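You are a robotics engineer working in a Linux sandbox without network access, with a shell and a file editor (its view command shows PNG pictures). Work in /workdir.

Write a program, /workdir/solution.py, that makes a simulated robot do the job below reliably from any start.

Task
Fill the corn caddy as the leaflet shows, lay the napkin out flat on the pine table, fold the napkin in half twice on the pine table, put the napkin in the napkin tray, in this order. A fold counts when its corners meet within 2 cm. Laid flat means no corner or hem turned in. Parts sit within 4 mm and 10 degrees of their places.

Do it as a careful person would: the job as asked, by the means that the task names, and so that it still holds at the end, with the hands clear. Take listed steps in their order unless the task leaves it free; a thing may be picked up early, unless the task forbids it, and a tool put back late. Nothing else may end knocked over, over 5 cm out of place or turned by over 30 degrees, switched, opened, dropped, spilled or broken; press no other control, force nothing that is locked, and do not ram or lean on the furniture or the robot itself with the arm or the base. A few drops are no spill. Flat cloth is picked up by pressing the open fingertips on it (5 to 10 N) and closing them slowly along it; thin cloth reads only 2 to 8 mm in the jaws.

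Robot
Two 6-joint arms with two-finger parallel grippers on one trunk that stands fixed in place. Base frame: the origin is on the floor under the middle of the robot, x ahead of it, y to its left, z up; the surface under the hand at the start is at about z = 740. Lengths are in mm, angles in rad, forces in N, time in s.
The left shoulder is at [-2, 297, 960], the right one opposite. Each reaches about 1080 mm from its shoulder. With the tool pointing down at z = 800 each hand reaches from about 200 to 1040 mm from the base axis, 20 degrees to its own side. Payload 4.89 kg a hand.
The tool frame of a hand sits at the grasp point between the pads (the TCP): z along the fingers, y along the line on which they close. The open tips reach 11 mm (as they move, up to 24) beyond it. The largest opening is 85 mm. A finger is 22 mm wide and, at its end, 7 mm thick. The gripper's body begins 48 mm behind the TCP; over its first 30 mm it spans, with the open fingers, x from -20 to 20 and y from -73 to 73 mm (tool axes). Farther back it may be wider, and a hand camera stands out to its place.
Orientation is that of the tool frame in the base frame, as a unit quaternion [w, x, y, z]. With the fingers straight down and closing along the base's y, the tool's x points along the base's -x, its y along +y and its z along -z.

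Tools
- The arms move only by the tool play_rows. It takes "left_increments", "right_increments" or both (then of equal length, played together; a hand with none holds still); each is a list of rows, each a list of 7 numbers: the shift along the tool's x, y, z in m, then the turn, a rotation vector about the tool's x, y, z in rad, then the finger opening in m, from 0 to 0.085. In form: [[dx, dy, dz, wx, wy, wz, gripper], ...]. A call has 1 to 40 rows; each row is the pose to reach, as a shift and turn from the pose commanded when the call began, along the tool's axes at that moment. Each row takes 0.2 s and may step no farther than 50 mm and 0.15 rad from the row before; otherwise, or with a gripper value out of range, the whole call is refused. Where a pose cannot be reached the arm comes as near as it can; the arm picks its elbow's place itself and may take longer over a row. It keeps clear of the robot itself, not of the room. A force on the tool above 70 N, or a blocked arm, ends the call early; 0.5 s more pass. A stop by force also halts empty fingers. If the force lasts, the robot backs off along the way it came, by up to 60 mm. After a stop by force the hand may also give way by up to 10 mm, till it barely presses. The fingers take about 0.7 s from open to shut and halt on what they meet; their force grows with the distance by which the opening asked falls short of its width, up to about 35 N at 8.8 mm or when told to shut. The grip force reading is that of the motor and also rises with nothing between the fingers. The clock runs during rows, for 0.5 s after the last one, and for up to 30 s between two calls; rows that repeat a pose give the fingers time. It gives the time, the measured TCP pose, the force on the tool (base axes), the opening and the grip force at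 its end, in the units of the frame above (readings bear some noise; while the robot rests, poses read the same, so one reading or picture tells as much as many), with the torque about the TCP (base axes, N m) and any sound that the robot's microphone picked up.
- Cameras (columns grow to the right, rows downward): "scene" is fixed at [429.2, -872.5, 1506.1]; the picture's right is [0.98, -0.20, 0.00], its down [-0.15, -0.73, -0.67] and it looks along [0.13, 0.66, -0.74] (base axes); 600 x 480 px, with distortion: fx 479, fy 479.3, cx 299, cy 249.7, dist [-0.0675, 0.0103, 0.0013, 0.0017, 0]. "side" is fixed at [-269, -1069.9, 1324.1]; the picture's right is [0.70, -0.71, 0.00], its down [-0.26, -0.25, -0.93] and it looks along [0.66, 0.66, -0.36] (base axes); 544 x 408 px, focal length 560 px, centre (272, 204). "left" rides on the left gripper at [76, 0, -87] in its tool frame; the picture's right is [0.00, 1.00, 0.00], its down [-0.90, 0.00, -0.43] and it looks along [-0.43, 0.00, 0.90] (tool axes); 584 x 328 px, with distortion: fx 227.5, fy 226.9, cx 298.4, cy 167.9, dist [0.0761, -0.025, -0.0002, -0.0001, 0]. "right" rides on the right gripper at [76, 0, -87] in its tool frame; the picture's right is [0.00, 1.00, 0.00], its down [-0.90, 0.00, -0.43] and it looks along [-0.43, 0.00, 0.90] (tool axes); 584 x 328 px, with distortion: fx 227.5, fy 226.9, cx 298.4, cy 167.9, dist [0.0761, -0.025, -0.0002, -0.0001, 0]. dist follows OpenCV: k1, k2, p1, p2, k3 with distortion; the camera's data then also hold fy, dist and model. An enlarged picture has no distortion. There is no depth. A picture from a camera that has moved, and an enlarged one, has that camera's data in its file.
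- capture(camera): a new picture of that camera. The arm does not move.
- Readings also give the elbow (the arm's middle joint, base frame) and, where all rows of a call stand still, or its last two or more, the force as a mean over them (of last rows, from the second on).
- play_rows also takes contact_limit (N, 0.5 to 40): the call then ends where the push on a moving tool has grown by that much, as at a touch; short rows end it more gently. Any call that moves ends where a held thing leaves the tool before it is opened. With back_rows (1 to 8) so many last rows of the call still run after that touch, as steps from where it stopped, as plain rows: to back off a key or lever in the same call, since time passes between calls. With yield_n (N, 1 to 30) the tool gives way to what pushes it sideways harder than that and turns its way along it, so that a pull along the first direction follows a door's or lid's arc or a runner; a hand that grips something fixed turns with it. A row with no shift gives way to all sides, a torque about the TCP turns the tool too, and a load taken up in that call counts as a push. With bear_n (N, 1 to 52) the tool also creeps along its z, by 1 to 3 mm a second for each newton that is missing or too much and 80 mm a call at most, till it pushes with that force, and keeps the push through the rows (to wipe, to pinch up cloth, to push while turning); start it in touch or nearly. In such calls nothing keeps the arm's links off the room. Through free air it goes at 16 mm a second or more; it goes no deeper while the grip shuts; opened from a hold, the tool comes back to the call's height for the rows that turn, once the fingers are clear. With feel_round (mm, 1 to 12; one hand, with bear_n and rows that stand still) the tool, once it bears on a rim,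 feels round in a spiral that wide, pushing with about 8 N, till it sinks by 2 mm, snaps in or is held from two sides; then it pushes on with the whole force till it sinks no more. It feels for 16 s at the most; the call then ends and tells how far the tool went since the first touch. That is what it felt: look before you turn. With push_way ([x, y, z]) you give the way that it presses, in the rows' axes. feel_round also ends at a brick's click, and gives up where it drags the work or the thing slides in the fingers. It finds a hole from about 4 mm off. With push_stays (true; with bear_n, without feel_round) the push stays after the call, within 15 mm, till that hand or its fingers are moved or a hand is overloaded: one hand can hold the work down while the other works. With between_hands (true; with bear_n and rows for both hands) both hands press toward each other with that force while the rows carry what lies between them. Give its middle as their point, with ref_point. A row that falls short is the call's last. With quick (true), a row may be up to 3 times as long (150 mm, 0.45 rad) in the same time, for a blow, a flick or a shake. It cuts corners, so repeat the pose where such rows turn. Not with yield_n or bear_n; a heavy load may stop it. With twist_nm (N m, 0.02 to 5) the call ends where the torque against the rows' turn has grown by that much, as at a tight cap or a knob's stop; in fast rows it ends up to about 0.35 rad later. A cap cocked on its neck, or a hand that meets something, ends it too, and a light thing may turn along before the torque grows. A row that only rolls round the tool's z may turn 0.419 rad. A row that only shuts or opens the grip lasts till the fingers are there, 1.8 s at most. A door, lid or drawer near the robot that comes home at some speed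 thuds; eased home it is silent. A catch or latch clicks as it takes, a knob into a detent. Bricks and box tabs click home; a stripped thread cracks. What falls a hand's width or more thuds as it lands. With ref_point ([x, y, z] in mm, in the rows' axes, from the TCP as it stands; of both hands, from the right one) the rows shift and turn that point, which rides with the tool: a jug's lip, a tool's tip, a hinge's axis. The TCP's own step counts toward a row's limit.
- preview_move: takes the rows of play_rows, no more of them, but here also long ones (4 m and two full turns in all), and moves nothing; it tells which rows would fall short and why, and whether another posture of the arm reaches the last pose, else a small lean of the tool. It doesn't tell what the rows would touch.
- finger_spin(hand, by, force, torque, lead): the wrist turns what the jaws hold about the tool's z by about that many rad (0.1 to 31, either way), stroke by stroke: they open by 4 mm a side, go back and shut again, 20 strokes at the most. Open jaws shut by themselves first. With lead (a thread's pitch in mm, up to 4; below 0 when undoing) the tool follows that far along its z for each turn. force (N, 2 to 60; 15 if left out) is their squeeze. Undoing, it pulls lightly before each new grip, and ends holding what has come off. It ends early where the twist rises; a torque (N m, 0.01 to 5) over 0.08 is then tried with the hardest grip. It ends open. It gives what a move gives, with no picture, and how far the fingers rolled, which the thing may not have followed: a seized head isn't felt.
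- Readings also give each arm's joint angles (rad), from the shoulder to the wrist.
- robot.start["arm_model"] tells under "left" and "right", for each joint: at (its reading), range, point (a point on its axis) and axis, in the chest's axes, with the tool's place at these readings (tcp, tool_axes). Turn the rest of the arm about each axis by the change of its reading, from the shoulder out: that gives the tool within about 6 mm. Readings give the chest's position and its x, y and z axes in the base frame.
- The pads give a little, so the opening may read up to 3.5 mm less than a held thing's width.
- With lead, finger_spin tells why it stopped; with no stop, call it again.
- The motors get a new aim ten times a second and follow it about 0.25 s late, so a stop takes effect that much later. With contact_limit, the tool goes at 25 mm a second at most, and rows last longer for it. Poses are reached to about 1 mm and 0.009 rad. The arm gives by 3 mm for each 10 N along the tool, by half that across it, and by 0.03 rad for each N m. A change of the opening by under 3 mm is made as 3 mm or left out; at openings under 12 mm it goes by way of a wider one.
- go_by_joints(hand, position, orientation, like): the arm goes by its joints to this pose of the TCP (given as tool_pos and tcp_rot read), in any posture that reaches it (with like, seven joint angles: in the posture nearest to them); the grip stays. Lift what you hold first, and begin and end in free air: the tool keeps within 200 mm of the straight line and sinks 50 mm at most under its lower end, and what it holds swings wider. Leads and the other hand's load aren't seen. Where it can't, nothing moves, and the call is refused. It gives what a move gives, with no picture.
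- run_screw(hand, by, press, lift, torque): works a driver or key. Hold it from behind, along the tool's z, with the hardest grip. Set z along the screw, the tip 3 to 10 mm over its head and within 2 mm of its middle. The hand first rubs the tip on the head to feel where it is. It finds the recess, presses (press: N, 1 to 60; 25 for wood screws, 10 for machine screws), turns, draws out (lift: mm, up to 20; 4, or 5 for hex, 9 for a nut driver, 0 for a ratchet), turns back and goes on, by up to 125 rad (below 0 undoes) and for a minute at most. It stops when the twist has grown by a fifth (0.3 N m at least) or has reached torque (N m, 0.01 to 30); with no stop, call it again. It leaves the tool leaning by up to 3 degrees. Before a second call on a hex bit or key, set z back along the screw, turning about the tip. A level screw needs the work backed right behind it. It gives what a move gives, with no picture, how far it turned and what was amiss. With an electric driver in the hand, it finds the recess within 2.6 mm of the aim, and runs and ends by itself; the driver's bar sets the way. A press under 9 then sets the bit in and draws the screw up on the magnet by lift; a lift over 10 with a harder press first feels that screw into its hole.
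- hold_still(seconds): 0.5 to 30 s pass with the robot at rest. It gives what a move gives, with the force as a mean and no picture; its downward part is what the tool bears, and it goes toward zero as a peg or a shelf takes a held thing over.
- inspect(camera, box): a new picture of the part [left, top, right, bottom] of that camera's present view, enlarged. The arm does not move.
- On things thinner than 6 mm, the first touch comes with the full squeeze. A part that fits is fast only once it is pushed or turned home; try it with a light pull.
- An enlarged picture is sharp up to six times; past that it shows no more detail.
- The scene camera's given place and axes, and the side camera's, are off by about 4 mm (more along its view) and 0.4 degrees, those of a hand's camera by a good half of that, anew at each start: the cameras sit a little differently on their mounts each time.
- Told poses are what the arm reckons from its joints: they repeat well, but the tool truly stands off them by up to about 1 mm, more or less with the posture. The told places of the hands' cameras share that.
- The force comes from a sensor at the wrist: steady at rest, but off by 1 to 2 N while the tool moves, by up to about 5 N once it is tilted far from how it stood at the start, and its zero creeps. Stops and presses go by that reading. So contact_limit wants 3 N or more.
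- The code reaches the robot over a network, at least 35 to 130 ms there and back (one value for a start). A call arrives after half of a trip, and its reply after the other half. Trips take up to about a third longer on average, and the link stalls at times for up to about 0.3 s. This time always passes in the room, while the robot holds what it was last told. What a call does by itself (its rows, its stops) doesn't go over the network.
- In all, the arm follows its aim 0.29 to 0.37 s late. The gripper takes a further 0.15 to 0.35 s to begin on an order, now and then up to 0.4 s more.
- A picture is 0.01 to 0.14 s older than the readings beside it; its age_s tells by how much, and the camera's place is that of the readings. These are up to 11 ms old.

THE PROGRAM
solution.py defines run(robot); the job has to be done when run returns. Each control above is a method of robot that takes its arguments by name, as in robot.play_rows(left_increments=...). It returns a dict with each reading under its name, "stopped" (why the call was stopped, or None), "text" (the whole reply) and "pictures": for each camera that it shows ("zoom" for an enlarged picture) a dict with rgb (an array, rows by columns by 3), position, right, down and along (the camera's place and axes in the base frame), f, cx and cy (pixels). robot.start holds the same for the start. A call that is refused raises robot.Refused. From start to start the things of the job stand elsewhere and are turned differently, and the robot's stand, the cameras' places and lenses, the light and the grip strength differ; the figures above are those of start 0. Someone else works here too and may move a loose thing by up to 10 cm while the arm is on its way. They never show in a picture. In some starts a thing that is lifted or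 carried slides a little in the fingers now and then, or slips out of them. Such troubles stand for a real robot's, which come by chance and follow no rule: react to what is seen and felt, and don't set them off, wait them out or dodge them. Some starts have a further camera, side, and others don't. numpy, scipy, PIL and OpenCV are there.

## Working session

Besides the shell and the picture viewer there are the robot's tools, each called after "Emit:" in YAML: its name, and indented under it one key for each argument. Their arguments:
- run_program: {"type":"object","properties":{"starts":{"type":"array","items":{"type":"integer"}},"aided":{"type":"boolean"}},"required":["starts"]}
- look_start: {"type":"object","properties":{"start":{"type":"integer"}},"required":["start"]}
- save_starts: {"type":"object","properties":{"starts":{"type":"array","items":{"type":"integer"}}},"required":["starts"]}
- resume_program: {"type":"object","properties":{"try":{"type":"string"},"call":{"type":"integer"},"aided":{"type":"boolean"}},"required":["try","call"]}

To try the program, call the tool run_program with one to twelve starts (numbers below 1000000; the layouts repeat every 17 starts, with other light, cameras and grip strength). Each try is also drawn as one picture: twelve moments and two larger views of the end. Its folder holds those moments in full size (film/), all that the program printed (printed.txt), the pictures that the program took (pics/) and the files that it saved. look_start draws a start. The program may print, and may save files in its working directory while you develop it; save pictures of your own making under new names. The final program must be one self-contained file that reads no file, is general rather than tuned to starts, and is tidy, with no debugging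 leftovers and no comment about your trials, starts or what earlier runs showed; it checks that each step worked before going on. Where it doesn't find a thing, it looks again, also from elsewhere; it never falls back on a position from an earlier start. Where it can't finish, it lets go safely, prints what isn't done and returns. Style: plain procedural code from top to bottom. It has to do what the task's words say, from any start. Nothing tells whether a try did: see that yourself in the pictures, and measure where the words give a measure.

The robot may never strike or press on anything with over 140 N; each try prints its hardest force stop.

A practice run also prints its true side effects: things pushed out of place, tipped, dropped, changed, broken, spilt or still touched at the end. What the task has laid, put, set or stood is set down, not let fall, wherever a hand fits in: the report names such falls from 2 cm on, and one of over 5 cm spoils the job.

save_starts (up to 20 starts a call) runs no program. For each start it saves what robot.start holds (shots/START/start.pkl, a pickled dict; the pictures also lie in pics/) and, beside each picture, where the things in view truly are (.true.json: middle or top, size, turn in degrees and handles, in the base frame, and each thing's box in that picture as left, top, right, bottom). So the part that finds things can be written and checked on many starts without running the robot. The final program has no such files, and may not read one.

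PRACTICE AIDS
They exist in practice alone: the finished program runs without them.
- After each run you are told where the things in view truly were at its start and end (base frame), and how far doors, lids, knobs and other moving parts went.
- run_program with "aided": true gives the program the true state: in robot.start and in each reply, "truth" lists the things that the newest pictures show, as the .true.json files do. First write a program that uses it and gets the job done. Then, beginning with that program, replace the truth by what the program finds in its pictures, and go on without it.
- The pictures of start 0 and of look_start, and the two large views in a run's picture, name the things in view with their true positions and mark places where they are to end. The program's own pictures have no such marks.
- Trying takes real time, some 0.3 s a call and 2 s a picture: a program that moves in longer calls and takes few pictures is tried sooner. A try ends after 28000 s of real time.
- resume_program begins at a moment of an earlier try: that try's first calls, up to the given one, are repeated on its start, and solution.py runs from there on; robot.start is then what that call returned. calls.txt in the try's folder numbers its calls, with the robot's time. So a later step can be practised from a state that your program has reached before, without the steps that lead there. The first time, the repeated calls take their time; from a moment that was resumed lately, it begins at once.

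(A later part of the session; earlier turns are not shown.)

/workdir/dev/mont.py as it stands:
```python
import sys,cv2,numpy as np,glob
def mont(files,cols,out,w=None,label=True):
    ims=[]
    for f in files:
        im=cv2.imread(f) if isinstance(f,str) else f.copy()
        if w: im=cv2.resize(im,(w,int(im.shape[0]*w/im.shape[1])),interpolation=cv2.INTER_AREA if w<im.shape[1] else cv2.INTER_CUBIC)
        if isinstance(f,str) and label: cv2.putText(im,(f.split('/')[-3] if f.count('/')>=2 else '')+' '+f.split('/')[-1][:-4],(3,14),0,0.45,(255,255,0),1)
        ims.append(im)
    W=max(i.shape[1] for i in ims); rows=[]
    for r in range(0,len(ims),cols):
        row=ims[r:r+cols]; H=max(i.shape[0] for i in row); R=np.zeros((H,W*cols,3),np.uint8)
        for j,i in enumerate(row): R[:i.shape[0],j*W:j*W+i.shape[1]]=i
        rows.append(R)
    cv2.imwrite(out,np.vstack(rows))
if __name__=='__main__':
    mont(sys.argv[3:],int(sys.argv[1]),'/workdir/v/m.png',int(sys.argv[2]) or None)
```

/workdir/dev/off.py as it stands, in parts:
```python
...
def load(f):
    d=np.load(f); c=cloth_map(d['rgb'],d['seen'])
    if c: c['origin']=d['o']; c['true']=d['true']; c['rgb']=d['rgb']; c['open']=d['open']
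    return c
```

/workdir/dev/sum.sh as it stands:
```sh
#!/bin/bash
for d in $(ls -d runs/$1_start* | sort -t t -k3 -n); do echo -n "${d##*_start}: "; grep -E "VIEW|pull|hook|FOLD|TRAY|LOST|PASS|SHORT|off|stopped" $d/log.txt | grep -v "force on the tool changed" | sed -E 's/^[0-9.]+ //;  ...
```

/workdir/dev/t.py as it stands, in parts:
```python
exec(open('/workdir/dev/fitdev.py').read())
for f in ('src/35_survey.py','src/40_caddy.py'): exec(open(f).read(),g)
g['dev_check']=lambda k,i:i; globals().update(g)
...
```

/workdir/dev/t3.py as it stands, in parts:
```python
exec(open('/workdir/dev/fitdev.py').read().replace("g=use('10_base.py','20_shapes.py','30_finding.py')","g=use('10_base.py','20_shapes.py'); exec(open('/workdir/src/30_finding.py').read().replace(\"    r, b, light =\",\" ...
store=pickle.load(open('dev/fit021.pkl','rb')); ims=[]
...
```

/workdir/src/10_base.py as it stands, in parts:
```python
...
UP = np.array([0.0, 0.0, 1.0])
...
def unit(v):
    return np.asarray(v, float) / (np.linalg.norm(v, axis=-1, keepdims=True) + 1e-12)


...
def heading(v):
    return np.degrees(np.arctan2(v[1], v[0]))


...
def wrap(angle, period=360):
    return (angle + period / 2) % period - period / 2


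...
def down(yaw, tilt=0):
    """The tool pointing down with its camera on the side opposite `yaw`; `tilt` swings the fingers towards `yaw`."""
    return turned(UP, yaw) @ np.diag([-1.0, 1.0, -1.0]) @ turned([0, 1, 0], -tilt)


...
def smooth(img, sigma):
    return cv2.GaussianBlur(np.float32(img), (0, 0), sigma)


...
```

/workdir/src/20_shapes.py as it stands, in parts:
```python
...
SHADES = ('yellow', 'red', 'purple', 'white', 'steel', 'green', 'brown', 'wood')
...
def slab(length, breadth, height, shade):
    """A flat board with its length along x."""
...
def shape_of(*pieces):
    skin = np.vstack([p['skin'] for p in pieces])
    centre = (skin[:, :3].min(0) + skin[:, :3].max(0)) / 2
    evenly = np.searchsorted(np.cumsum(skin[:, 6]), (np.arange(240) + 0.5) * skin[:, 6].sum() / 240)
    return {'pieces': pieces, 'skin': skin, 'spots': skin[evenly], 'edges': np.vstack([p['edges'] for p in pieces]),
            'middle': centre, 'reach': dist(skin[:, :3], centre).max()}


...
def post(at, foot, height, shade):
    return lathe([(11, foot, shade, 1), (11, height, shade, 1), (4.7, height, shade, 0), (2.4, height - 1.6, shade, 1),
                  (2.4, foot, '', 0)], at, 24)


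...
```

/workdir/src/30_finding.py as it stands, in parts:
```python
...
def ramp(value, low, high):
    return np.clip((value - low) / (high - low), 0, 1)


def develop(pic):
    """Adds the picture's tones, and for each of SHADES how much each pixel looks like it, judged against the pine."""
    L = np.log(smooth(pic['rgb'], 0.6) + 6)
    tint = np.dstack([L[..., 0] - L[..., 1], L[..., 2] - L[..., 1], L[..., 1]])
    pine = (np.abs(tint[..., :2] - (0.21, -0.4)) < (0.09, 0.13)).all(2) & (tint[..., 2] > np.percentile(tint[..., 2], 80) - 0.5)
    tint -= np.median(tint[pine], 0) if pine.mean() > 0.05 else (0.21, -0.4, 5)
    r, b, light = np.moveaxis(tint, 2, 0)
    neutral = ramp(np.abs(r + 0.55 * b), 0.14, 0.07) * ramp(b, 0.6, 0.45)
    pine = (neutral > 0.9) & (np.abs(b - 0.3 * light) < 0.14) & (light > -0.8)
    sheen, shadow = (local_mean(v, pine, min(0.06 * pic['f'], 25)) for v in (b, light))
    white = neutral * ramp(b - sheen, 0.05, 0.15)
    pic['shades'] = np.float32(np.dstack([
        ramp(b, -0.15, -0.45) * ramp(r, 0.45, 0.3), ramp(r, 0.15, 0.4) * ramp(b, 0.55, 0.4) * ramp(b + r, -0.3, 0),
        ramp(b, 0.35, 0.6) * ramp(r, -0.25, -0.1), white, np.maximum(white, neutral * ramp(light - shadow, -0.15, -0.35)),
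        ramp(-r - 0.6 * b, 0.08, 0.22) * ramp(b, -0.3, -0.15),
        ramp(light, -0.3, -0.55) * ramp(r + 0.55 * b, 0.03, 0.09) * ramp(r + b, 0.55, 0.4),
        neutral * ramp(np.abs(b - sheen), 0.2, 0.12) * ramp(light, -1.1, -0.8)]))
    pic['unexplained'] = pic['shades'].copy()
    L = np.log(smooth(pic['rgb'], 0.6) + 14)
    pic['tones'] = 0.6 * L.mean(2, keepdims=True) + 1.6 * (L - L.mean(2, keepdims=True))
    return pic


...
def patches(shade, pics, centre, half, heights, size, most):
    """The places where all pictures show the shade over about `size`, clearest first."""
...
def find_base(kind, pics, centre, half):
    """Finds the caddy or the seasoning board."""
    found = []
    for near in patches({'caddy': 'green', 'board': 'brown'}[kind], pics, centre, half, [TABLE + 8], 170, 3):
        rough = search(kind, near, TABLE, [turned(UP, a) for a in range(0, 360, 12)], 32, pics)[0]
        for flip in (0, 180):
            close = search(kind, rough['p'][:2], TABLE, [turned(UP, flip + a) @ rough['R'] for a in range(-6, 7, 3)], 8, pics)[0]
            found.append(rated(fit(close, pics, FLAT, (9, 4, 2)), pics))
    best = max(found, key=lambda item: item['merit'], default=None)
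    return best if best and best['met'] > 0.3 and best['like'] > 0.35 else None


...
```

```bash
cd /workdir; sed -n 1,218p src/20_shapes.py; ls runs/026_start8/pics | head -20; ls shots/0
```

```text
# ---------------------------------------------------------------- the shapes of the things

SHADES = ('yellow', 'red', 'purple', 'white', 'steel', 'green', 'brown', 'wood')


def lathe(profile, at=(0, 0), sides=40):
    """A turned piece. The profile runs up its outside as (radius, height, shade from there on, whether a line shows there)."""
    fine = []
    for (r0, h0, shade, line), (r1, h1, _, _) in zip(profile, profile[1:]):
        n = int(np.hypot(r1 - r0, h1 - h0) / 3.5) + 1
        fine += [(r0 + (r1 - r0) * k / n, h0 + (h1 - h0) * k / n, SHADES.index(shade), line and k == 0) for k in range(n)]
    r, h, shade, line = np.array(fine + [(*profile[-1][:2], 0, 0)], float).T[:, :, None]
    angle = np.arange(sides) * 2 * np.pi / sides

    def around(radial, up, turn):
        return np.dstack([radial * np.cos(angle + turn), radial * np.sin(angle + turn), up + 0 * radial * angle])
    corner, step = around(r, h, -np.pi / sides) + (*at, 0), 2 * np.pi / sides
    normal = unit(around(np.diff(h, axis=0), -np.diff(r, axis=0), 0))
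    middle = around((r[1:] + r[:-1]) / 2, (h[1:] + h[:-1]) / 2, 0) + (*at, 0)
    area = np.hypot(np.diff(r, axis=0), np.diff(h, axis=0)) * (r[1:] + r[:-1]) / 2 * step + 0 * angle
    skin = np.dstack([middle, normal, area, shade[:-1] + 0 * angle])
    rounds = np.dstack([around(r, h, 0)[1:-1] + (*at, 0), around(r * step, 0, np.pi / 2)[1:-1], normal[:-1], normal[1:],
                        line[1:-1] + 0 * angle])
    lengthwise = np.dstack([(corner[1:] + corner[:-1]) / 2, np.diff(corner, axis=0), np.roll(normal, 1, 1), normal, 0 * area])
    section = cv2.fillPoly(np.zeros((300, 140), np.uint8), [np.int32(np.c_[r, h] * 4 + 8)], 1)
    section[:, :10] = section[:, 10:11]
    return {'skin': skin.reshape(-1, 8), 'edges': np.vstack([rounds.reshape(-1, 13), lengthwise.reshape(-1, 13)]),
            'at': at, 'section': cv2.erode(section, disc(2))}


def slab(length, breadth, height, shade):
    """A flat board with its length along x."""
    X, Y = np.meshgrid(np.linspace(-0.5, 0.5, 47) * length, np.linspace(-0.5, 0.5, 30) * breadth)
    skin = [(x, y, height, 0, 0, 1, length * breadth / X.size, SHADES.index(shade)) for x, y in zip(X.flat, Y.flat)]
    edges = []
    for out in np.array([(1, 0, 0), (0, 1, 0), (-1, 0, 0), (0, -1, 0)]):
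        along = np.cross(UP, out) * (length, breadth, 0)
        for f in np.linspace(-0.47, 0.47, 20):
            p = out * (length, breadth, 0) / 2 + f * along
            edges += [(*(p + height * UP), *unit(along) * 2, *out, *UP, 0), (*p, *unit(along) * 2, *out, *-UP, 0)]
    return {'skin': np.array(skin), 'edges': np.array(edges), 'half': np.array([length, breadth, 2 * height]) / 2}


def shape_of(*pieces):
    skin = np.vstack([p['skin'] for p in pieces])
    centre = (skin[:, :3].min(0) + skin[:, :3].max(0)) / 2
    evenly = np.searchsorted(np.cumsum(skin[:, 6]), (np.arange(240) + 0.5) * skin[:, 6].sum() / 240)
    return {'pieces': pieces, 'skin': skin, 'spots': skin[evenly], 'edges': np.vstack([p['edges'] for p in pieces]),
            'middle': centre, 'reach': dist(skin[:, :3], centre).max()}


def shaker(shade):
    return shape_of(lathe([(0, 0, shade, 0), (15.5, 0, shade, 0), (17, 1.5, shade, 0), (17, 51, 'steel', 1), (17, 59, 'steel', 0),
                           (12.7, 64.7, 'steel', 1), (0, 64.7, '', 0)]))


def ring(at, bore, height, shade):
    return lathe([(bore + 5.5, 5, shade, 1), (bore + 5.5, height, shade, 1), (bore + 0.5, height, shade, 0),
                  (bore, height - 0.5, shade, 1), (bore, 5, '', 0)], at)


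def post(at, foot, height, shade):
    return lathe([(11, foot, shade, 1), (11, height, shade, 1), (4.7, height, shade, 0), (2.4, height - 1.6, shade, 1),
                  (2.4, foot, '', 0)], at, 24)


# Where the foot of each part belongs on the caddy, in the leaflet's order, and the height of the rim that it passes.
SEATS = [('salt', (-70, 30, 6), 22), ('chili', (0, 30, 6), 22), ('lavender', (70, 30, 6), 22), ('cup', (0, -34, 6), 19),
         ('lid', (0, -34, 40), 46), ('holder', (-70, -34, 10), 32), ('holder', (70, -34, 10), 32)]
SHAPES = {
    'salt': shaker('white'), 'chili': shaker('red'), 'lavender': shaker('purple'),
    'cup': shape_of(lathe([(0, 0, 'yellow', 0), (23, 0, 'yellow', 0), (25, 2.5, 'yellow', 0), (25, 39.7, 'yellow', 0),
                           (22.2, 39.7, 'white', 1), (22.2, 3, 'white', 0), (0, 3, '', 0)])),
    'lid': shape_of(lathe([(0, 0, 'white', 0), (21, 0, 'white', 0), (21, 5, 'white', 0), (25, 5, 'white', 0), (25, 8.3, 'white', 0),
                           (7.4, 12, 'yellow', 1), (7.4, 22.7, 'yellow', 0), (6, 24.5, 'yellow', 0), (0, 24.5, '', 0)])),
    'holder': shape_of(lathe([(0, -0.3, 'steel', 0), (0.4, -0.3, 'steel', 0), (1.6, 5, 'steel', 0), (1.6, 22.2, 'yellow', 0),
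                              (8.7, 22.2, 'yellow', 1), (8.85, 23, 'yellow', 0), (8.85, 50.5, 'yellow', 0), (7.5, 58.5, 'yellow', 0),
                              (7, 61.5, 'yellow', 0), (2.4, 67, 'yellow', 0), (0, 67, '', 0)])),
    'caddy': shape_of(slab(200, 140, 5, 'green'), ring((-70, 30), 17.7, 21.4, 'white'), ring((0, 30), 17.7, 21.4, 'red'),
                      ring((70, 30), 17.7, 21.4, 'purple'), ring((0, -34), 25.7, 18, 'yellow'),
                      post((-70, -34), 5, 31.5, 'wood'), post((70, -34), 5, 31.5, 'wood')),
    'board': shape_of(slab(230, 145, 11.5, 'brown'), post((-95, -36), 11.5, 37, 'brown'), post((95, -36), 11.5, 37, 'brown'))}


def thing(kind, place, axes):
    return {'kind': kind, 'p': np.array(place, float), 'R': np.array(axes, float)}


def placed(item, points):
    return np.asarray(points, float) @ item['R'].T + item['p']


def middle(item):
    return placed(item, SHAPES[item['kind']]['middle'])


def inside(item, points):
    q = (points - item['p']) @ item['R']
    hit = np.zeros(q.shape[:-1], bool)
    for piece in SHAPES[item['kind']]['pieces']:
        if 'half' in piece:
            hit |= (np.abs(q) < piece['half'] - 0.5).all(-1)
        else:
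            hit |= sample(piece['section'], np.stack([dist(q[..., :2], piece['at']), q[..., 2]], -1) * 4 + 8) > 0
    return hit


def hidden(points, eye, items):
    """Which of the points lie behind one of the things, seen from `eye`."""
    hit = np.zeros(len(points), bool)
    sight = unit(eye - points)
    for item in items:
        ahead = ((middle(item) - points) * sight).sum(1)
        near = dist(points + ahead[:, None] * sight, middle(item)) < SHAPES[item['kind']]['reach']
        steps = np.clip(ahead[near] - SHAPES[item['kind']]['reach'], 0, None)[:, None] + np.geomspace(1.5, 90, 26)
        hit[near] |= inside(item, points[near, None] + sight[near, None] * steps[..., None]).any(1)
    return hit


def reach_of_tips(opening):
    return np.sqrt(57 ** 2 - (opening / 2 - 6.5) ** 2) - 32.4


def hand_boxes(opening):
    """The hand as boxes in its tool frame, each as its lowest and highest corner; the fingers' come first."""
    y, z = opening / 2, reach_of_tips(opening)
    finger = np.array([[(-11, y, z - 38), (11, y + 7, z)], [(-8, y + 7, z - 42), (8, y + 13.5, z - 6)],
                       [(-14, y, z - 60), (14, y + 32, z - 40)], [(-19, 8, -95), (19, max(y + 32, 67), z - 60)]])
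    body = [[(-20, -42, -90), (20, 42, -47)], [(-54, -18, -123), (-32, 18, -80)], [(38, -22, -117), (99, 22, -79)],
            [(-38, -38, -200), (38, 38, -85)], [(-55, -55, -290), (55, 55, -200)]]
    return np.vstack([finger, np.sort(finger * (1, -1, 1), axis=1), body])


def behind_fingers(pic, points):
    p, R = pic['tool']
    eye = (pic['position'] - p) @ R
    boxes = hand_boxes(pic['opening'])[:8] + [[-1.0], [1.0]]
    t = (boxes - eye) / ((points - p) @ R - eye + 1e-9)[:, None, None]
    enter, leave = t.min(2).max(2), t.max(2).min(2)
    return ((enter < leave) & (enter < 1) & (leave > 0)).any(1)


# ---------------------------------------------------------------- fitting shapes to the edges in pictures

def in_view(pic, points):
    px = project(pic, points)
    return ((px > 1) & (px < np.array(pic['rgb'].shape[1::-1]) - 2)).all(-1) & ~behind_fingers(pic, points)


def colours_at(image, px):
    px = np.float32(px).reshape(len(px), -1, 2)
    return cv2.remap(image, px[..., 0], px[..., 1], cv2.INTER_LINEAR, borderMode=cv2.BORDER_REPLICATE)


def edges_near(item, pic, reach, others):
    """The points of the thing's visible lines, the way across each, and the edges that the picture shows that way."""
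    edges, eye = SHAPES[item['kind']]['edges'], pic['position']
    to_eye = (eye - item['p']) @ item['R'] - edges[:, :3]
    one, two = (edges[:, 6:9] * to_eye).sum(1) > 0, (edges[:, 9:12] * to_eye).sum(1) > 0
    pick = np.flatnonzero((one != two) | (one & (edges[:, 12] > 0)))
    pick = pick[in_view(pic, placed(item, edges[pick, :3]))]
    own = pick[~hidden(placed(item, edges[pick, :3]), eye, [item])]
    pick = own[~hidden(placed(item, edges[own, :3]), eye, others)]
    if len(pick) <= len(own) / 4:
        return None
    X, along = placed(item, edges[pick, :3]), edges[pick, 3:6] @ item['R'].T
    across = np.cross(along, unit(X - eye))
    weight, across = np.linalg.norm(across, axis=1), unit(across)
    grain = max(0.15, 0.5 * dist(X.mean(0), eye) / pic['f'])
    d = np.arange(-int(reach / grain) - 4, int(reach / grain) + 5) * grain
    line = X[:, None] + d[:, None] * across[:, None]
    seen = sum(colours_at(pic['tones'], project(pic, line + f * along[:, None])) for f in (-0.33, 0, 0.33)) / 3
    fine, wide = (np.linalg.norm(ndimage.gaussian_filter1d(seen, s, axis=1, order=1, mode='nearest'), axis=2) for s in (1.5, 6))
    a, b, c = fine[:, :-2], fine[:, 1:-1], fine[:, 2:]
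    peak = np.clip(b - 0.8 * wide[:, 1:-1], 0, None) * (b >= a) * (b > c)
    return {'X': X, 'across': across, 'weight': weight, 'pick': pick, 'grain': grain,
            'offset': d[1:-1] + grain * np.clip((c - a) / (2 * (2 * b - a - c) + 1e-9), -0.5, 0.5),
            'strength': peak ** 2 / (peak ** 2 + 0.012 ** 2) * np.sqrt(peak / (peak.max(1, keepdims=True) + 1e-9))}


def match_edges(found, slopes, stiffness, pull, reach):
    """The change of the unknowns that lays the lines best on the edges found, and the share of the lines that then lie on one."""
    x = np.zeros(len(stiffness))
    for blur in np.geomspace(reach / 1.5, 0.25, 16):
        A, b, met = np.diag(stiffness), stiffness * pull, 0
        for f, J in zip(found, slopes):
            w = f['strength'] * np.exp(-0.5 * ((f['offset'] - (J @ x)[:, None]) / max(blur, 1.5 * f['grain'])) ** 2)
            trust = f['weight'] / (w.sum(1) + 0.15) * 0.01 / (f['grain'] * blur) ** 2
            A, b = A + J.T @ (J * (trust * w.sum(1))[:, None]), b + J.T @ (trust * (w * f['offset']).sum(1))
            met += f['weight'] @ w.max(1)
        x = np.linalg.solve(A, b)
    return x, met / sum(f['weight'].sum() for f in found)


def lever(f, centre, axes):
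    """How far each line moves across itself for a shift along the axes and a turn round them about `centre`."""
    return np.c_[f['across'] @ axes, np.cross(f['X'] - centre, f['across']) @ axes]


def nudged(item, x, centre, axes):
    turn = Rotation.from_rotvec(axes @ x[3:6]).as_matrix()
    return {**item, 'p': centre + turn @ (item['p'] - centre) + axes @ x[:3], 'R': turn @ item['R']}


def fit(item, pics, play, reaches=(5, 2), others=(), axes=np.eye(3)):
    """Fits a thing to the pictures. `play` is how far it may be off along the axes (mm) and round them (degrees)."""
    stiffness = 1 / np.r_[play[:3], np.radians(play[3:])] ** 2
    total, met = np.zeros(6), 0
    for reach in reaches:
        found = [f for f in (edges_near(item, pic, reach, others) for pic in pics) if f]
        if not found:
            break
        centre = middle(item)
        x, met = match_edges(found, [lever(f, centre, axes) for f in found], stiffness, -total, reach)
        item, total = nudged(item, x, centre, axes), total + x
    return {**item, 'met': met}
000_left.json
000_left.png
000_right.json
000_right.png
000_scene.json
000_scene.png
000_side.json
000_side.png
002_right.json
002_right.png
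003_left.json
003_left.png
005_zoom.json
005_zoom.png
016_zoom.json
016_zoom.png
026_zoom.json
026_zoom.png
033_zoom.json
033_zoom.png
pics
start.pkl
```

```bash
cd /workdir; python3 dev/mont.py 3 584 runs/026_start{8,16,2,11,7,12}/pics/003_left.png; python3 - <<'E'
import json,glob
for s in range(17):
    for f in glob.glob('/workdir/shots/%d/pics/*scene*.true.json'%s):
        t=json.load(open(f)); t=t if isinstance(t,list) else t.get('things',t)
        for x in t:
            if x['name']=='napkin tray': print(s,{k:v for k,v in x.items() if k not in('box','name')})
E
```

```text
0 {'top': [516.0, 309.0, 746.0], 'size': [223.0, 223.0], 'yaw': -96.0}
0 {'centre': [516.0, 309.0, 755.0], 'size': [235.0, 235.0, 30.0], 'yaw': -96.0, 'tilt': 0, 'foot_top_z': [740.0, 770.0]}
1 {'top': [548.0, 330.0, 746.0], 'size': [223.0, 223.0], 'yaw': -98.0}
1 {'centre': [548.0, 330.0, 755.0], 'size': [235.0, 235.0, 30.0], 'yaw': -98.0, 'tilt': 0, 'foot_top_z': [740.0, 770.0]}
2 {'top': [514.0, 229.0, 746.0], 'size': [223.0, 223.0], 'yaw': -94.0}
2 {'centre': [514.0, 229.0, 755.0], 'size': [235.0, 235.0, 30.0], 'yaw': -94.0, 'tilt': 0, 'foot_top_z': [740.0, 770.0]}
3 {'top': [521.0, 263.0, 746.0], 'size': [223.0, 223.0], 'yaw': -92.0}
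3 {'centre': [521.0, 263.0, 755.0], 'size': [235.0, 235.0, 30.0], 'yaw': -92.0, 'tilt': 0, 'foot_top_z': [740.0, 770.0]}
4 {'top': [568.0, 337.0, 746.0], 'size': [223.0, 223.0], 'yaw': -80.0}
4 {'centre': [568.0, 337.0, 755.0], 'size': [235.0, 235.0, 30.0], 'yaw': -80.0, 'tilt': 0, 'foot_top_z': [740.0, 770.0]}
5 {'top': [577.0, 358.0, 746.0], 'size': [223.0, 223.0], 'yaw': -76.0}
5 {'centre': [577.0, 358.0, 755.0], 'size': [235.0, 235.0, 30.0], 'yaw': -76.0, 'tilt': 0, 'foot_top_z': [740.0, 770.0]}
6 {'top': [507.0, 288.0, 746.0], 'size': [223.0, 223.0], 'yaw': -81.0}
6 {'centre': [507.0, 288.0, 755.0], 'size': [235.0, 235.0, 30.0], 'yaw': -81.0, 'tilt': 0, 'foot_top_z': [740.0, 770.0]}
7 {'top': [552.0, 272.0, 746.0], 'size': [223.0, 223.0], 'yaw': -95.0}
7 {'centre': [552.0, 272.0, 755.0], 'size': [235.0, 235.0, 30.0], 'yaw': -95.0, 'tilt': 0, 'foot_top_z': [740.0, 770.0]}
8 {'top': [535.0, 238.0, 746.0], 'size': [223.0, 223.0], 'yaw': -67.0}
8 {'centre': [535.0, 238.0, 755.0], 'size': [235.0, 235.0, 30.0], 'yaw': -67.0, 'tilt': 0, 'foot_top_z': [740.0, 770.0]}
9 {'top': [477.0, 319.0, 746.0], 'size': [223.0, 223.0], 'yaw': -67.0}
9 {'centre': [477.0, 319.0, 755.0], 'size': [235.0, 235.0, 30.0], 'yaw': -67.0, 'tilt': 0, 'foot_top_z': [740.0, 770.0]}
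10 {'top': [435.0, 234.0, 746.0], 'size': [223.0, 223.0], 'yaw': -71.0}
10 {'centre': [435.0, 234.0, 755.0], 'size': [235.0, 235.0, 30.0], 'yaw': -71.0, 'tilt': 0, 'foot_top_z': [740.0, 770.0]}
11 {'top': [349.0, 335.0, 746.0], 'size': [223.0, 223.0], 'yaw': -83.0}
12 {'top': [537.0, 252.0, 746.0], 'size': [223.0, 223.0], 'yaw': -90.0}
12 {'centre': [537.0, 252.0, 755.0], 'size': [235.0, 235.0, 30.0], 'yaw': -90.0, 'tilt': 0, 'foot_top_z': [740.0, 770.0]}
13 {'top': [436.0, 259.0, 746.0], 'size': [223.0, 223.0], 'yaw': -90.0}
13 {'centre': [436.0, 259.0, 755.0], 'size': [235.0, 235.0, 30.0], 'yaw': -90.0, 'tilt': 0, 'foot_top_z': [740.0, 770.0]}
14 {'top': [388.0, 362.0, 746.0], 'size': [223.0, 223.0], 'yaw': -88.0}
14 {'centre': [388.0, 362.0, 755.0], 'size': [235.0, 235.0, 30.0], 'yaw': -88.0, 'tilt': 0, 'foot_top_z': [740.0, 770.0]}
15 {'top': [529.0, 294.0, 746.0], 'size': [223.0, 223.0], 'yaw': -106.0}
15 {'centre': [529.0, 294.0, 755.0], 'size': [235.0, 235.0, 30.0], 'yaw': -106.0, 'tilt': 0, 'foot_top_z': [740.0, 770.0]}
16 {'top': [442.0, 249.0, 746.0], 'size': [223.0, 223.0], 'yaw': -85.0}
16 {'centre': [442.0, 249.0, 755.0], 'size': [235.0, 235.0, 30.0], 'yaw': -85.0, 'tilt': 0, 'foot_top_z': [740.0, 770.0]}
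```

View /workdir/v/m.png

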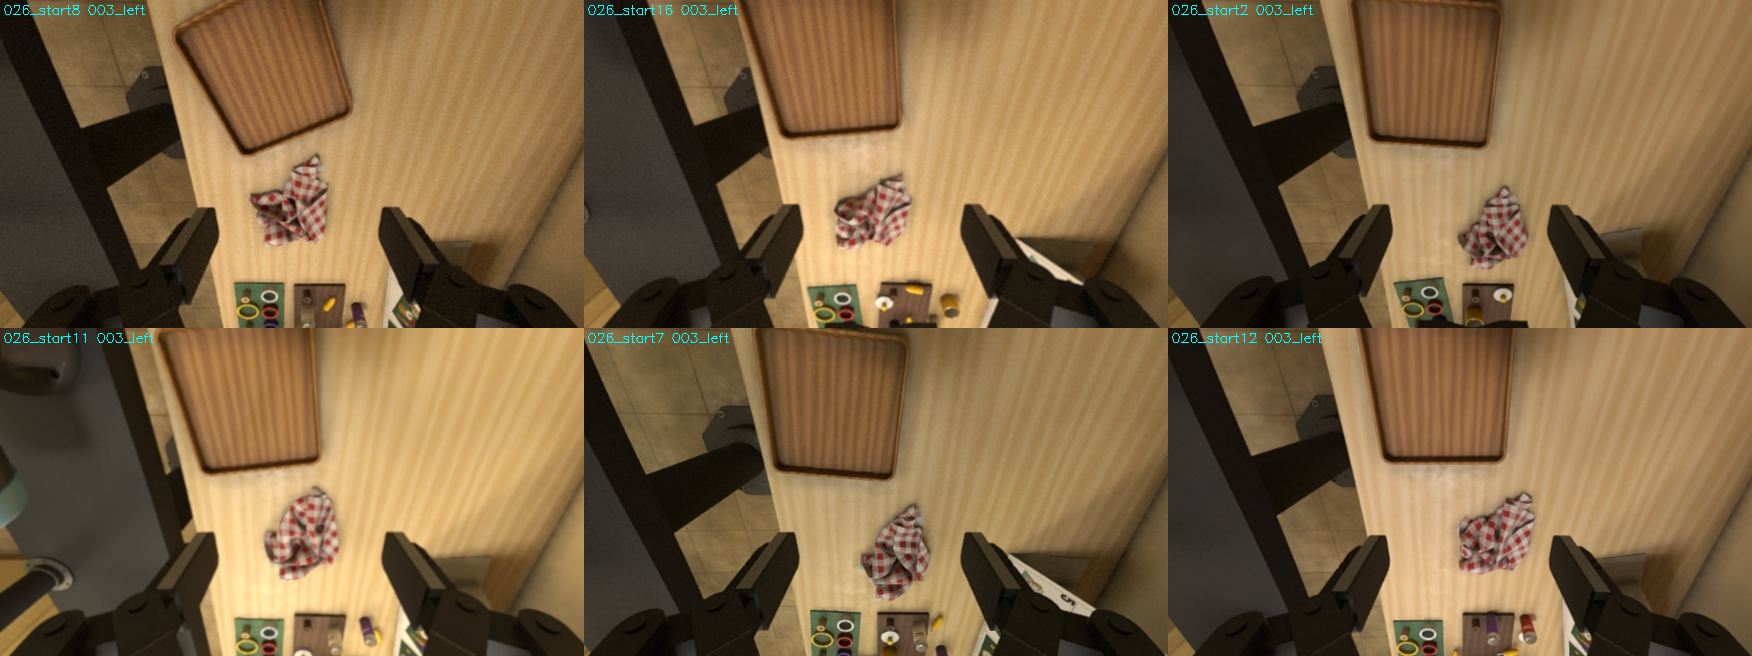

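```bash
cd /workdir; python3 - <<'E'
import re
s=open('src/20_shapes.py').read()
s=s.replace("""post((95, -36), 11.5, 37, 'brown'))}""","""post((95, -36), 11.5, 37, 'brown')),
    'tray': shape_of(slab(235, 235, 30, 'brown'))}""")
open('src/20_shapes.py','w').write(s)
s=open('src/30_finding.py').read()
s=s.replace('''    """Finds the caddy or the seasoning board."""''','''    """Finds the caddy, the seasoning board or the tray."""''')
s=s.replace("""patches({'caddy': 'green', 'board': 'brown'}[kind], pics""","""patches('green' if kind == 'caddy' else 'brown', pics""")
open('src/30_finding.py','w').write(s)
E
cat > dev/t5.py <<'E'
import glob,json,sys,numpy as np,cv2,time
for f in ('10_base','20_shapes','30_finding','35_survey'): exec(open('/workdir/src/%s.py'%f).read())
def log(*a): pass
def dev_keep(p): pass
def loadpic(f):
    j=json.load(open(f.replace('.png','.json'))); j['rgb']=cv2.imread(f)[...,::-1].copy(); return j
if __name__=='__main__':
  for s in [0,2,3,6,7,8,10,11,12,13,14,16]:
    j=loadpic('runs/026_start%d/pics/003_left.png'%s)
    if s==0: print({k:v for k,v in j.items() if k!='rgb'})
    for k in ('position','right','down','along'): j[k]=np.array(j[k],float)
    R=down(-90); j['tool']=(j['position']-R@(76,0,-87),R); j['opening']=85
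    t=json.load(open(glob.glob('shots/%d/pics/*scene*.true.json'%s)[0])); t=[x for x in t if x['name']=='napkin tray'][0]
    t0=time.time(); pic=develop(j); b=find_base('tray',[pic],np.r_[t['top'][:2],740]+(40,-60,0),300)
    print(s, b and ((b['p'][:2]-t['top'][:2]).round(1), round(wrap(heading(b['R'][:,0])-t['yaw'],90),1), round(b['met'],2), round(b['like'],2)), round(time.time()-t0,1))
E
python3 dev/t5.py
```

```text
{'position': [582.2, 314.9, 1187.1], 'right': [1.0, -0.0024, 0.004], 'down': [-0.0038, -0.9033, 0.4292], 'along': [0.0026, -0.4292, -0.9033], 'f': 227.5, 'cx': 298.4, 'cy': 167.9, 'fy': 226.9, 'dist': [0.0761, -0.025, -0.0002, -0.0001, 0], 'model': 'radial', 'age_s': 0.068}Traceback (most recent call last):
  File "/workdir/dev/t5.py", line 13, in <module>
    t=json.load(open(glob.glob('shots/%d/pics/*scene*.true.json'%s)[0])); t=[x for x in t if x['name']=='napkin tray'][0]
                                                                                             ~^^^^^^^^
TypeError: string indices must be integers, not 'str'
```

```bash
cd /workdir; sed -i "s/t=\[x for x in t if x\['name'\]=='napkin tray'\]\[0\]/t=[x for x in t['things'] if x['name']=='napkin tray'][0]/; /if s==0: print/d" dev/t5.py; python3 dev/t5.py
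```

```text
0 None 0.5
2 None 0.6
3 None 0.4
6 None 0.4
7 None 0.6
8 None 0.5
10 None 0.5
11 None 0.6
12 None 0.5
13 (array([15.8, 74.3]), np.float64(-0.9), np.float64(0.3), np.float64(0.57)) 0.5
14 None 0.5
16 None 0.4
```

```bash
cd /workdir; cat > dev/t6.py <<'E'
exec(open('dev/t5.py').read().split("if __name__")[0])
out=[]
for s in [8,16,11]:
    j=loadpic('runs/026_start%d/pics/003_left.png'%s)
    for k in ('position','right','down','along'): j[k]=np.array(j[k],float)
    R=down(-90); j['tool']=(j['position']-R@(76,0,-87),R); j['opening']=85
    pic=develop(j); out.append(np.vstack([pic['rgb'],np.uint8(255*np.dstack([pic['shades'][...,6],pic['shades'][...,7],pic['shades'][...,1]]))]))
    L=np.log(smooth(pic['rgb'],3)+6); tint=np.dstack([L[...,0]-L[...,1],L[...,2]-L[...,1],L[...,1]])
    print(s,[tint[y,x].round(2) for x,y in((250,40),(250,90),(290,60),(400,60),(400,150),(220,170))])
cv2.imwrite('v/m.png',np.hstack(out)[...,::-1])
E
python3 dev/t6.py
```

```text
8 [array([ 0.39, -0.51,  4.63], dtype=float32), array([ 0.36, -0.46,  4.71], dtype=float32), array([ 0.39, -0.52,  4.65], dtype=float32), array([ 0.22, -0.42,  4.97], dtype=float32), array([ 0.22, -0.41,  5.04], dtype=float32), array([ 0.2 , -0.35,  5.21], dtype=float32)]
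16 [array([ 0.35, -0.49,  4.76], dtype=float32), array([ 0.37, -0.51,  4.73], dtype=float32), array([ 0.37, -0.51,  4.7 ], dtype=float32), array([ 0.21, -0.4 ,  5.06], dtype=float32), array([ 0.2 , -0.38,  5.14], dtype=float32), array([ 0.19, -0.32,  5.29], dtype=float32)]
11 [array([ 0.33, -0.52,  4.87], dtype=float32), array([ 0.34, -0.52,  4.83], dtype=float32), array([ 0.34, -0.52,  4.82], dtype=float32), array([ 0.19, -0.4 ,  5.18], dtype=float32), array([ 0.19, -0.39,  5.27], dtype=float32), array([ 0.16, -0.33,  5.36], dtype=float32)]
```

View /workdir/v/m.png

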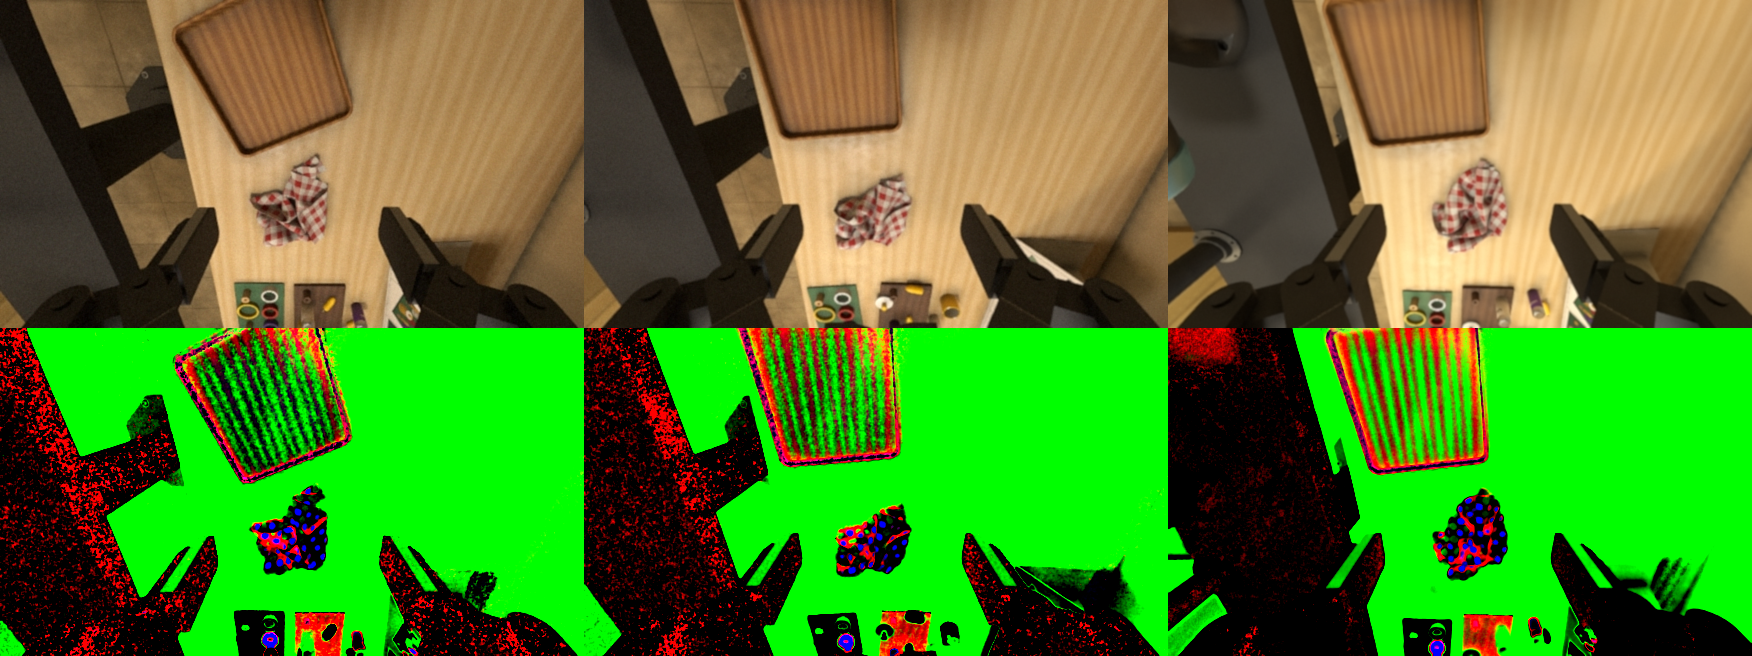

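```bash
cd /workdir; python3 - <<'E'
s=open('src/20_shapes.py').read()
s=s.replace("'brown', 'wood')\n","'brown', 'wood', 'tan')\n").replace("slab(235, 235, 30, 'brown')","slab(235, 235, 30, 'tan')")
open('src/20_shapes.py','w').write(s)
s=open('src/30_finding.py').read()
s=s.replace("""patches('green' if kind == 'caddy' else 'brown', pics""","""patches({'caddy': 'green', 'board': 'brown', 'tray': 'tan'}[kind], pics""")
s=s.replace("""ramp(light, -1.1, -0.8)]))""","""ramp(light, -1.1, -0.8),
        ramp(r + 0.55 * b, 0.03, 0.07) * ramp(b, 0.06, 0) * ramp(r + b, 0.3, 0.2) * ramp(light, -1.3, -1.0)]))""")
open('src/30_finding.py','w').write(s)
E
python3 dev/t5.py
```

```text
0 (array([ 3., 17.]), np.float64(-0.5), np.float64(0.74), np.float64(0.88)) 0.3
2 (array([-2.6, 18.2]), np.float64(0.6), np.float64(0.62), np.float64(0.94)) 0.3
3 (array([ 8.2, 16.4]), np.float64(-0.6), np.float64(0.62), np.float64(0.89)) 0.3
6 (array([-8.9, 15.5]), np.float64(-0.4), np.float64(0.62), np.float64(0.97)) 0.3
7 (array([-0.9, -1.2]), np.float64(0.9), np.float64(0.38), np.float64(0.81)) 0.3
8 (array([-1.4, 16. ]), np.float64(-1.0), np.float64(0.56), np.float64(0.89)) 0.3
10 (array([-5.8, 17.2]), np.float64(-0.8), np.float64(0.71), np.float64(0.82)) 0.3
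11 (array([-0.3, 16.4]), np.float64(-0.7), np.float64(0.61), np.float64(0.81)) 0.3
12 (array([ 9. , 27.6]), np.float64(0.6), np.float64(0.35), np.float64(0.99)) 0.3
13 (array([ 5.8, 27.7]), np.float64(-2.6), np.float64(0.36), np.float64(0.9)) 0.3
14 (array([-3.2, 15.2]), np.float64(-0.4), np.float64(0.7), np.float64(0.95)) 0.3
16 (array([-5.7, 15.8]), np.float64(0.4), np.float64(0.62), np.float64(0.98)) 0.3
```

```bash
cd /workdir; python3 - <<'E'
s=open('src/20_shapes.py').read()
a=s.index("def slab("); b=s.index("def shape_of(")
s=s[:a]+'''def rectangle(length, breadth, z, wall, top, line=0):
    """The level edges between walls that face outwards (1) or inwards (-1) and a face that looks up (1) or down (-1)."""
    edges = []
    for out in np.array([(1, 0, 0), (0, 1, 0), (-1, 0, 0), (0, -1, 0)]):
        along, centre = np.cross(UP, out) * (length, breadth, 0), out * (length, breadth, 0) / 2 + z * UP
        edges += [(*(centre + f * along), *unit(along) * 2, *wall * out, *top * UP, line) for f in np.linspace(-0.47, 0.47, 20)]
    return edges


def slab(length, breadth, height, shade, rim=0):
    """A flat board with its length along x, and a rim of that height if it has one."""
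    X, Y = np.meshgrid(np.linspace(-0.5, 0.5, 47) * length, np.linspace(-0.5, 0.5, 30) * breadth)
    skin = [(x, y, height, 0, 0, 1, length * breadth / X.size, SHADES.index(shade)) for x, y in zip(X.flat, Y.flat)]
    edges = rectangle(length, breadth, rim or height, 1, 1) + rectangle(length, breadth, 0, 1, -1)
    if rim:
        edges += rectangle(length - 12, breadth - 12, rim, -1, 1, 1) + rectangle(length - 12, breadth - 12, height, -1, 0)
    return {'skin': np.array(skin), 'edges': np.array(edges), 'half': np.array([length, breadth, 2 * height]) / 2}


'''+s[b:]
s=s.replace("slab(235, 235, 30, 'tan')","slab(235, 235, 6, 'tan', 30)")
open('src/20_shapes.py','w').write(s)
E
python3 dev/t5.py
```

```text
0 (array([1.3, 5.3]), np.float64(-0.4), np.float64(0.68), np.float64(0.95)) 0.4
2 (array([3.9, 3. ]), np.float64(0.4), np.float64(0.56), np.float64(0.92)) 0.4
3 (array([1.3, 6.7]), np.float64(-0.2), np.float64(0.6), np.float64(0.91)) 0.4
6 (array([-0.2,  5.1]), np.float64(-0.7), np.float64(0.65), np.float64(0.94)) 0.4
7 (array([-1.5,  5. ]), np.float64(0.1), np.float64(0.62), np.float64(0.89)) 0.4
8 (array([-2.2,  6.5]), np.float64(-0.2), np.float64(0.56), np.float64(0.92)) 0.3
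10 (array([-1.1,  5.9]), np.float64(-0.5), np.float64(0.5), np.float64(0.92)) 0.3
11 (array([-1.4,  8.9]), np.float64(-0.4), np.float64(0.53), np.float64(0.92)) 0.3
12 (array([ 2.8, 11.3]), np.float64(0.1), np.float64(0.6), np.float64(0.99)) 0.3
13 (array([ 0.4, 12.3]), np.float64(0.1), np.float64(0.65), np.float64(0.94)) 0.3
14 (array([-0.3, 11.8]), np.float64(-0.7), np.float64(0.47), np.float64(0.98)) 0.3
16 (array([-1.1, 27.9]), np.float64(0.6), np.float64(0.46), np.float64(0.96)) 0.3
```

```bash
cd /workdir; dev/sum.sh 026; cat dev/maps.py; python3 dev/maps.py 026 10 190 2 0 2 3 6 7 8 10 11 12 13 14 16
```

```text
0: |P|2=0.37|P|3=0.43|P|4=0.49|P|5=0.43|P|6=0.56|
2: |P|2=0.35|P|3=0.60|PW|4=0.96 11/11/8/6|off [ 6 13 10 13.]|pull 1|5=1.02 9/6/6/9|off [ 7  5 11 12.]|FOLD1|6=0.52 [342,351,26,9,359,334]|FOLD2|7=0.27 [17,13,17,11,14,16]|TRAY|8=0.28 [18,58,88,126,76,133]|
3: |P| (left hand): slip|2=0.51 [163,170,298,147,307,214]|P|3=0.60|PW|4=0.84|pull 1|5=0.95 6/11/11/4|off [5 7 8 4.]|FOLD1|6=0.50 [353,348,3,8,355,346]|FOLD2|7=0.34|
6: |P|2=0.26 [223,133,95,190,316,39]|P|3=0.37|P|4=0.78|pull 1|5=0.86|PW|6=0.79|pull -1|7=0.91 29/9/9/29|off [54  5  2  6.]|PW| (right hand): slip|LOST|8=0.39|P|9=0.56|P|10=0.52 [116,172,316,338,347,366]|
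7: |P|2=0.30|P|3=0.37|P|4=0.72|P|5=0.76|pull -1|6=0.99 4/27/27/1|off [ 9  3 50  3.]|PW|7=0.77|pull -1|8=1.01 5/5/4/2|off [2 3 2 1.]|FOLD1|9=0.50 [352,353,9,6,356,349]|FOLD2|10=0.30|
8: |P|2=0.53|PW|3=0.78|pull -1|4=1.00 1/1/4/4|off [2 1 7 4.]|FOLD1|5=0.50 [358,348,5,11,359,347]|FOLD2|6=0.31|
10: |P|2=0.68|pull 1|3=0.72|PW|4=0.87|pull -1|5=1.00 3/3/6/6|off [4 2 2 6.]|FOLD1|6=0.50 [357,347,7,17,363,341]|FOLD2|7=0.25 [9,22,8,19,15,16]|TRAY|8=0.29 [9,28,5,20,14,23]|
11: |P|2=0.46|P|3=0.70|pull -1|4=0.88 1/35/42/1|off [ 5  4 75  6.]|PW|5=0.87|pull -1| (left hand): the force on the tool passed its limit at 70 N|6=0.93|PW|7=0.82|pull 1|8=0.83|PW|9=0.80|pull -1|10=0.92|
12: |P|2=0.43|P|3=0.62|P|4=0.74|pull -1|5=0.76|PW|6=0.71|pull -1| (right hand): the force on the tool passed its limit at 70 |7=0.82|PW|8=0.34|P|9=0.42|P|10=0.61|
13: |P|2=0.51 [290,150,217,180,315,237]|P|3=0.60|PW|4=0.88|pull 1|5=0.96 1/8/4/4|off [8 7 1 5.]|FOLD1|6=0.50 [357,348,5,13,359,346]|FOLD2|7=0.30|
14: |P|2=0.53|PW|3=0.81|pull -1|4=1.01 2/2/3/3|off [4 6 2 2.]|FOLD1|5=0.51 [359,353,2,9,361,351]|FOLD2|6=0.26 [1,12,2,12,2,13]|TRAY|7=0.25 [16,109,4,126,18,112]|
16: |P|2=0.65|P|3=0.73|pull -1|4=0.90|PW|5=0.77|pull -1|6=0.91|PW|7=0.76|pull -1|8=0.91|PW|9=0.77|pull -1|10=0.91|PW|11=0.76|pull -1|12=0.90|PW|13=0.77|
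import numpy as np,cv2,sys,glob
sys.path.insert(0,'/workdir/dev')
from mont import mont
run=sys.argv[1]; cols=int(sys.argv[2]); W=int(sys.argv[3]); first=int(sys.argv[4]); ims=[]
for s in sys.argv[5:]:
    fs=sorted(glob.glob(f'runs/{run}_start{s}/map*.npz'))[first:][:cols]
    for f in fs:
        d=np.load(f); im=np.ascontiguousarray(d['rgb'][50:550,50:550,::-1])
        im=np.uint8(np.clip(im*(200/np.percentile(im,95)),0,255))
        cv2.putText(im,f'{s}:{f[-6:-4]} {float(d["open"]):.2f}',(5,490),0,1,(255,255,255),2); ims.append(im)
    ims+=[np.zeros((500,500,3),np.uint8)]*(cols-len(fs))
mont(ims,cols,'v/m.png',W)
```

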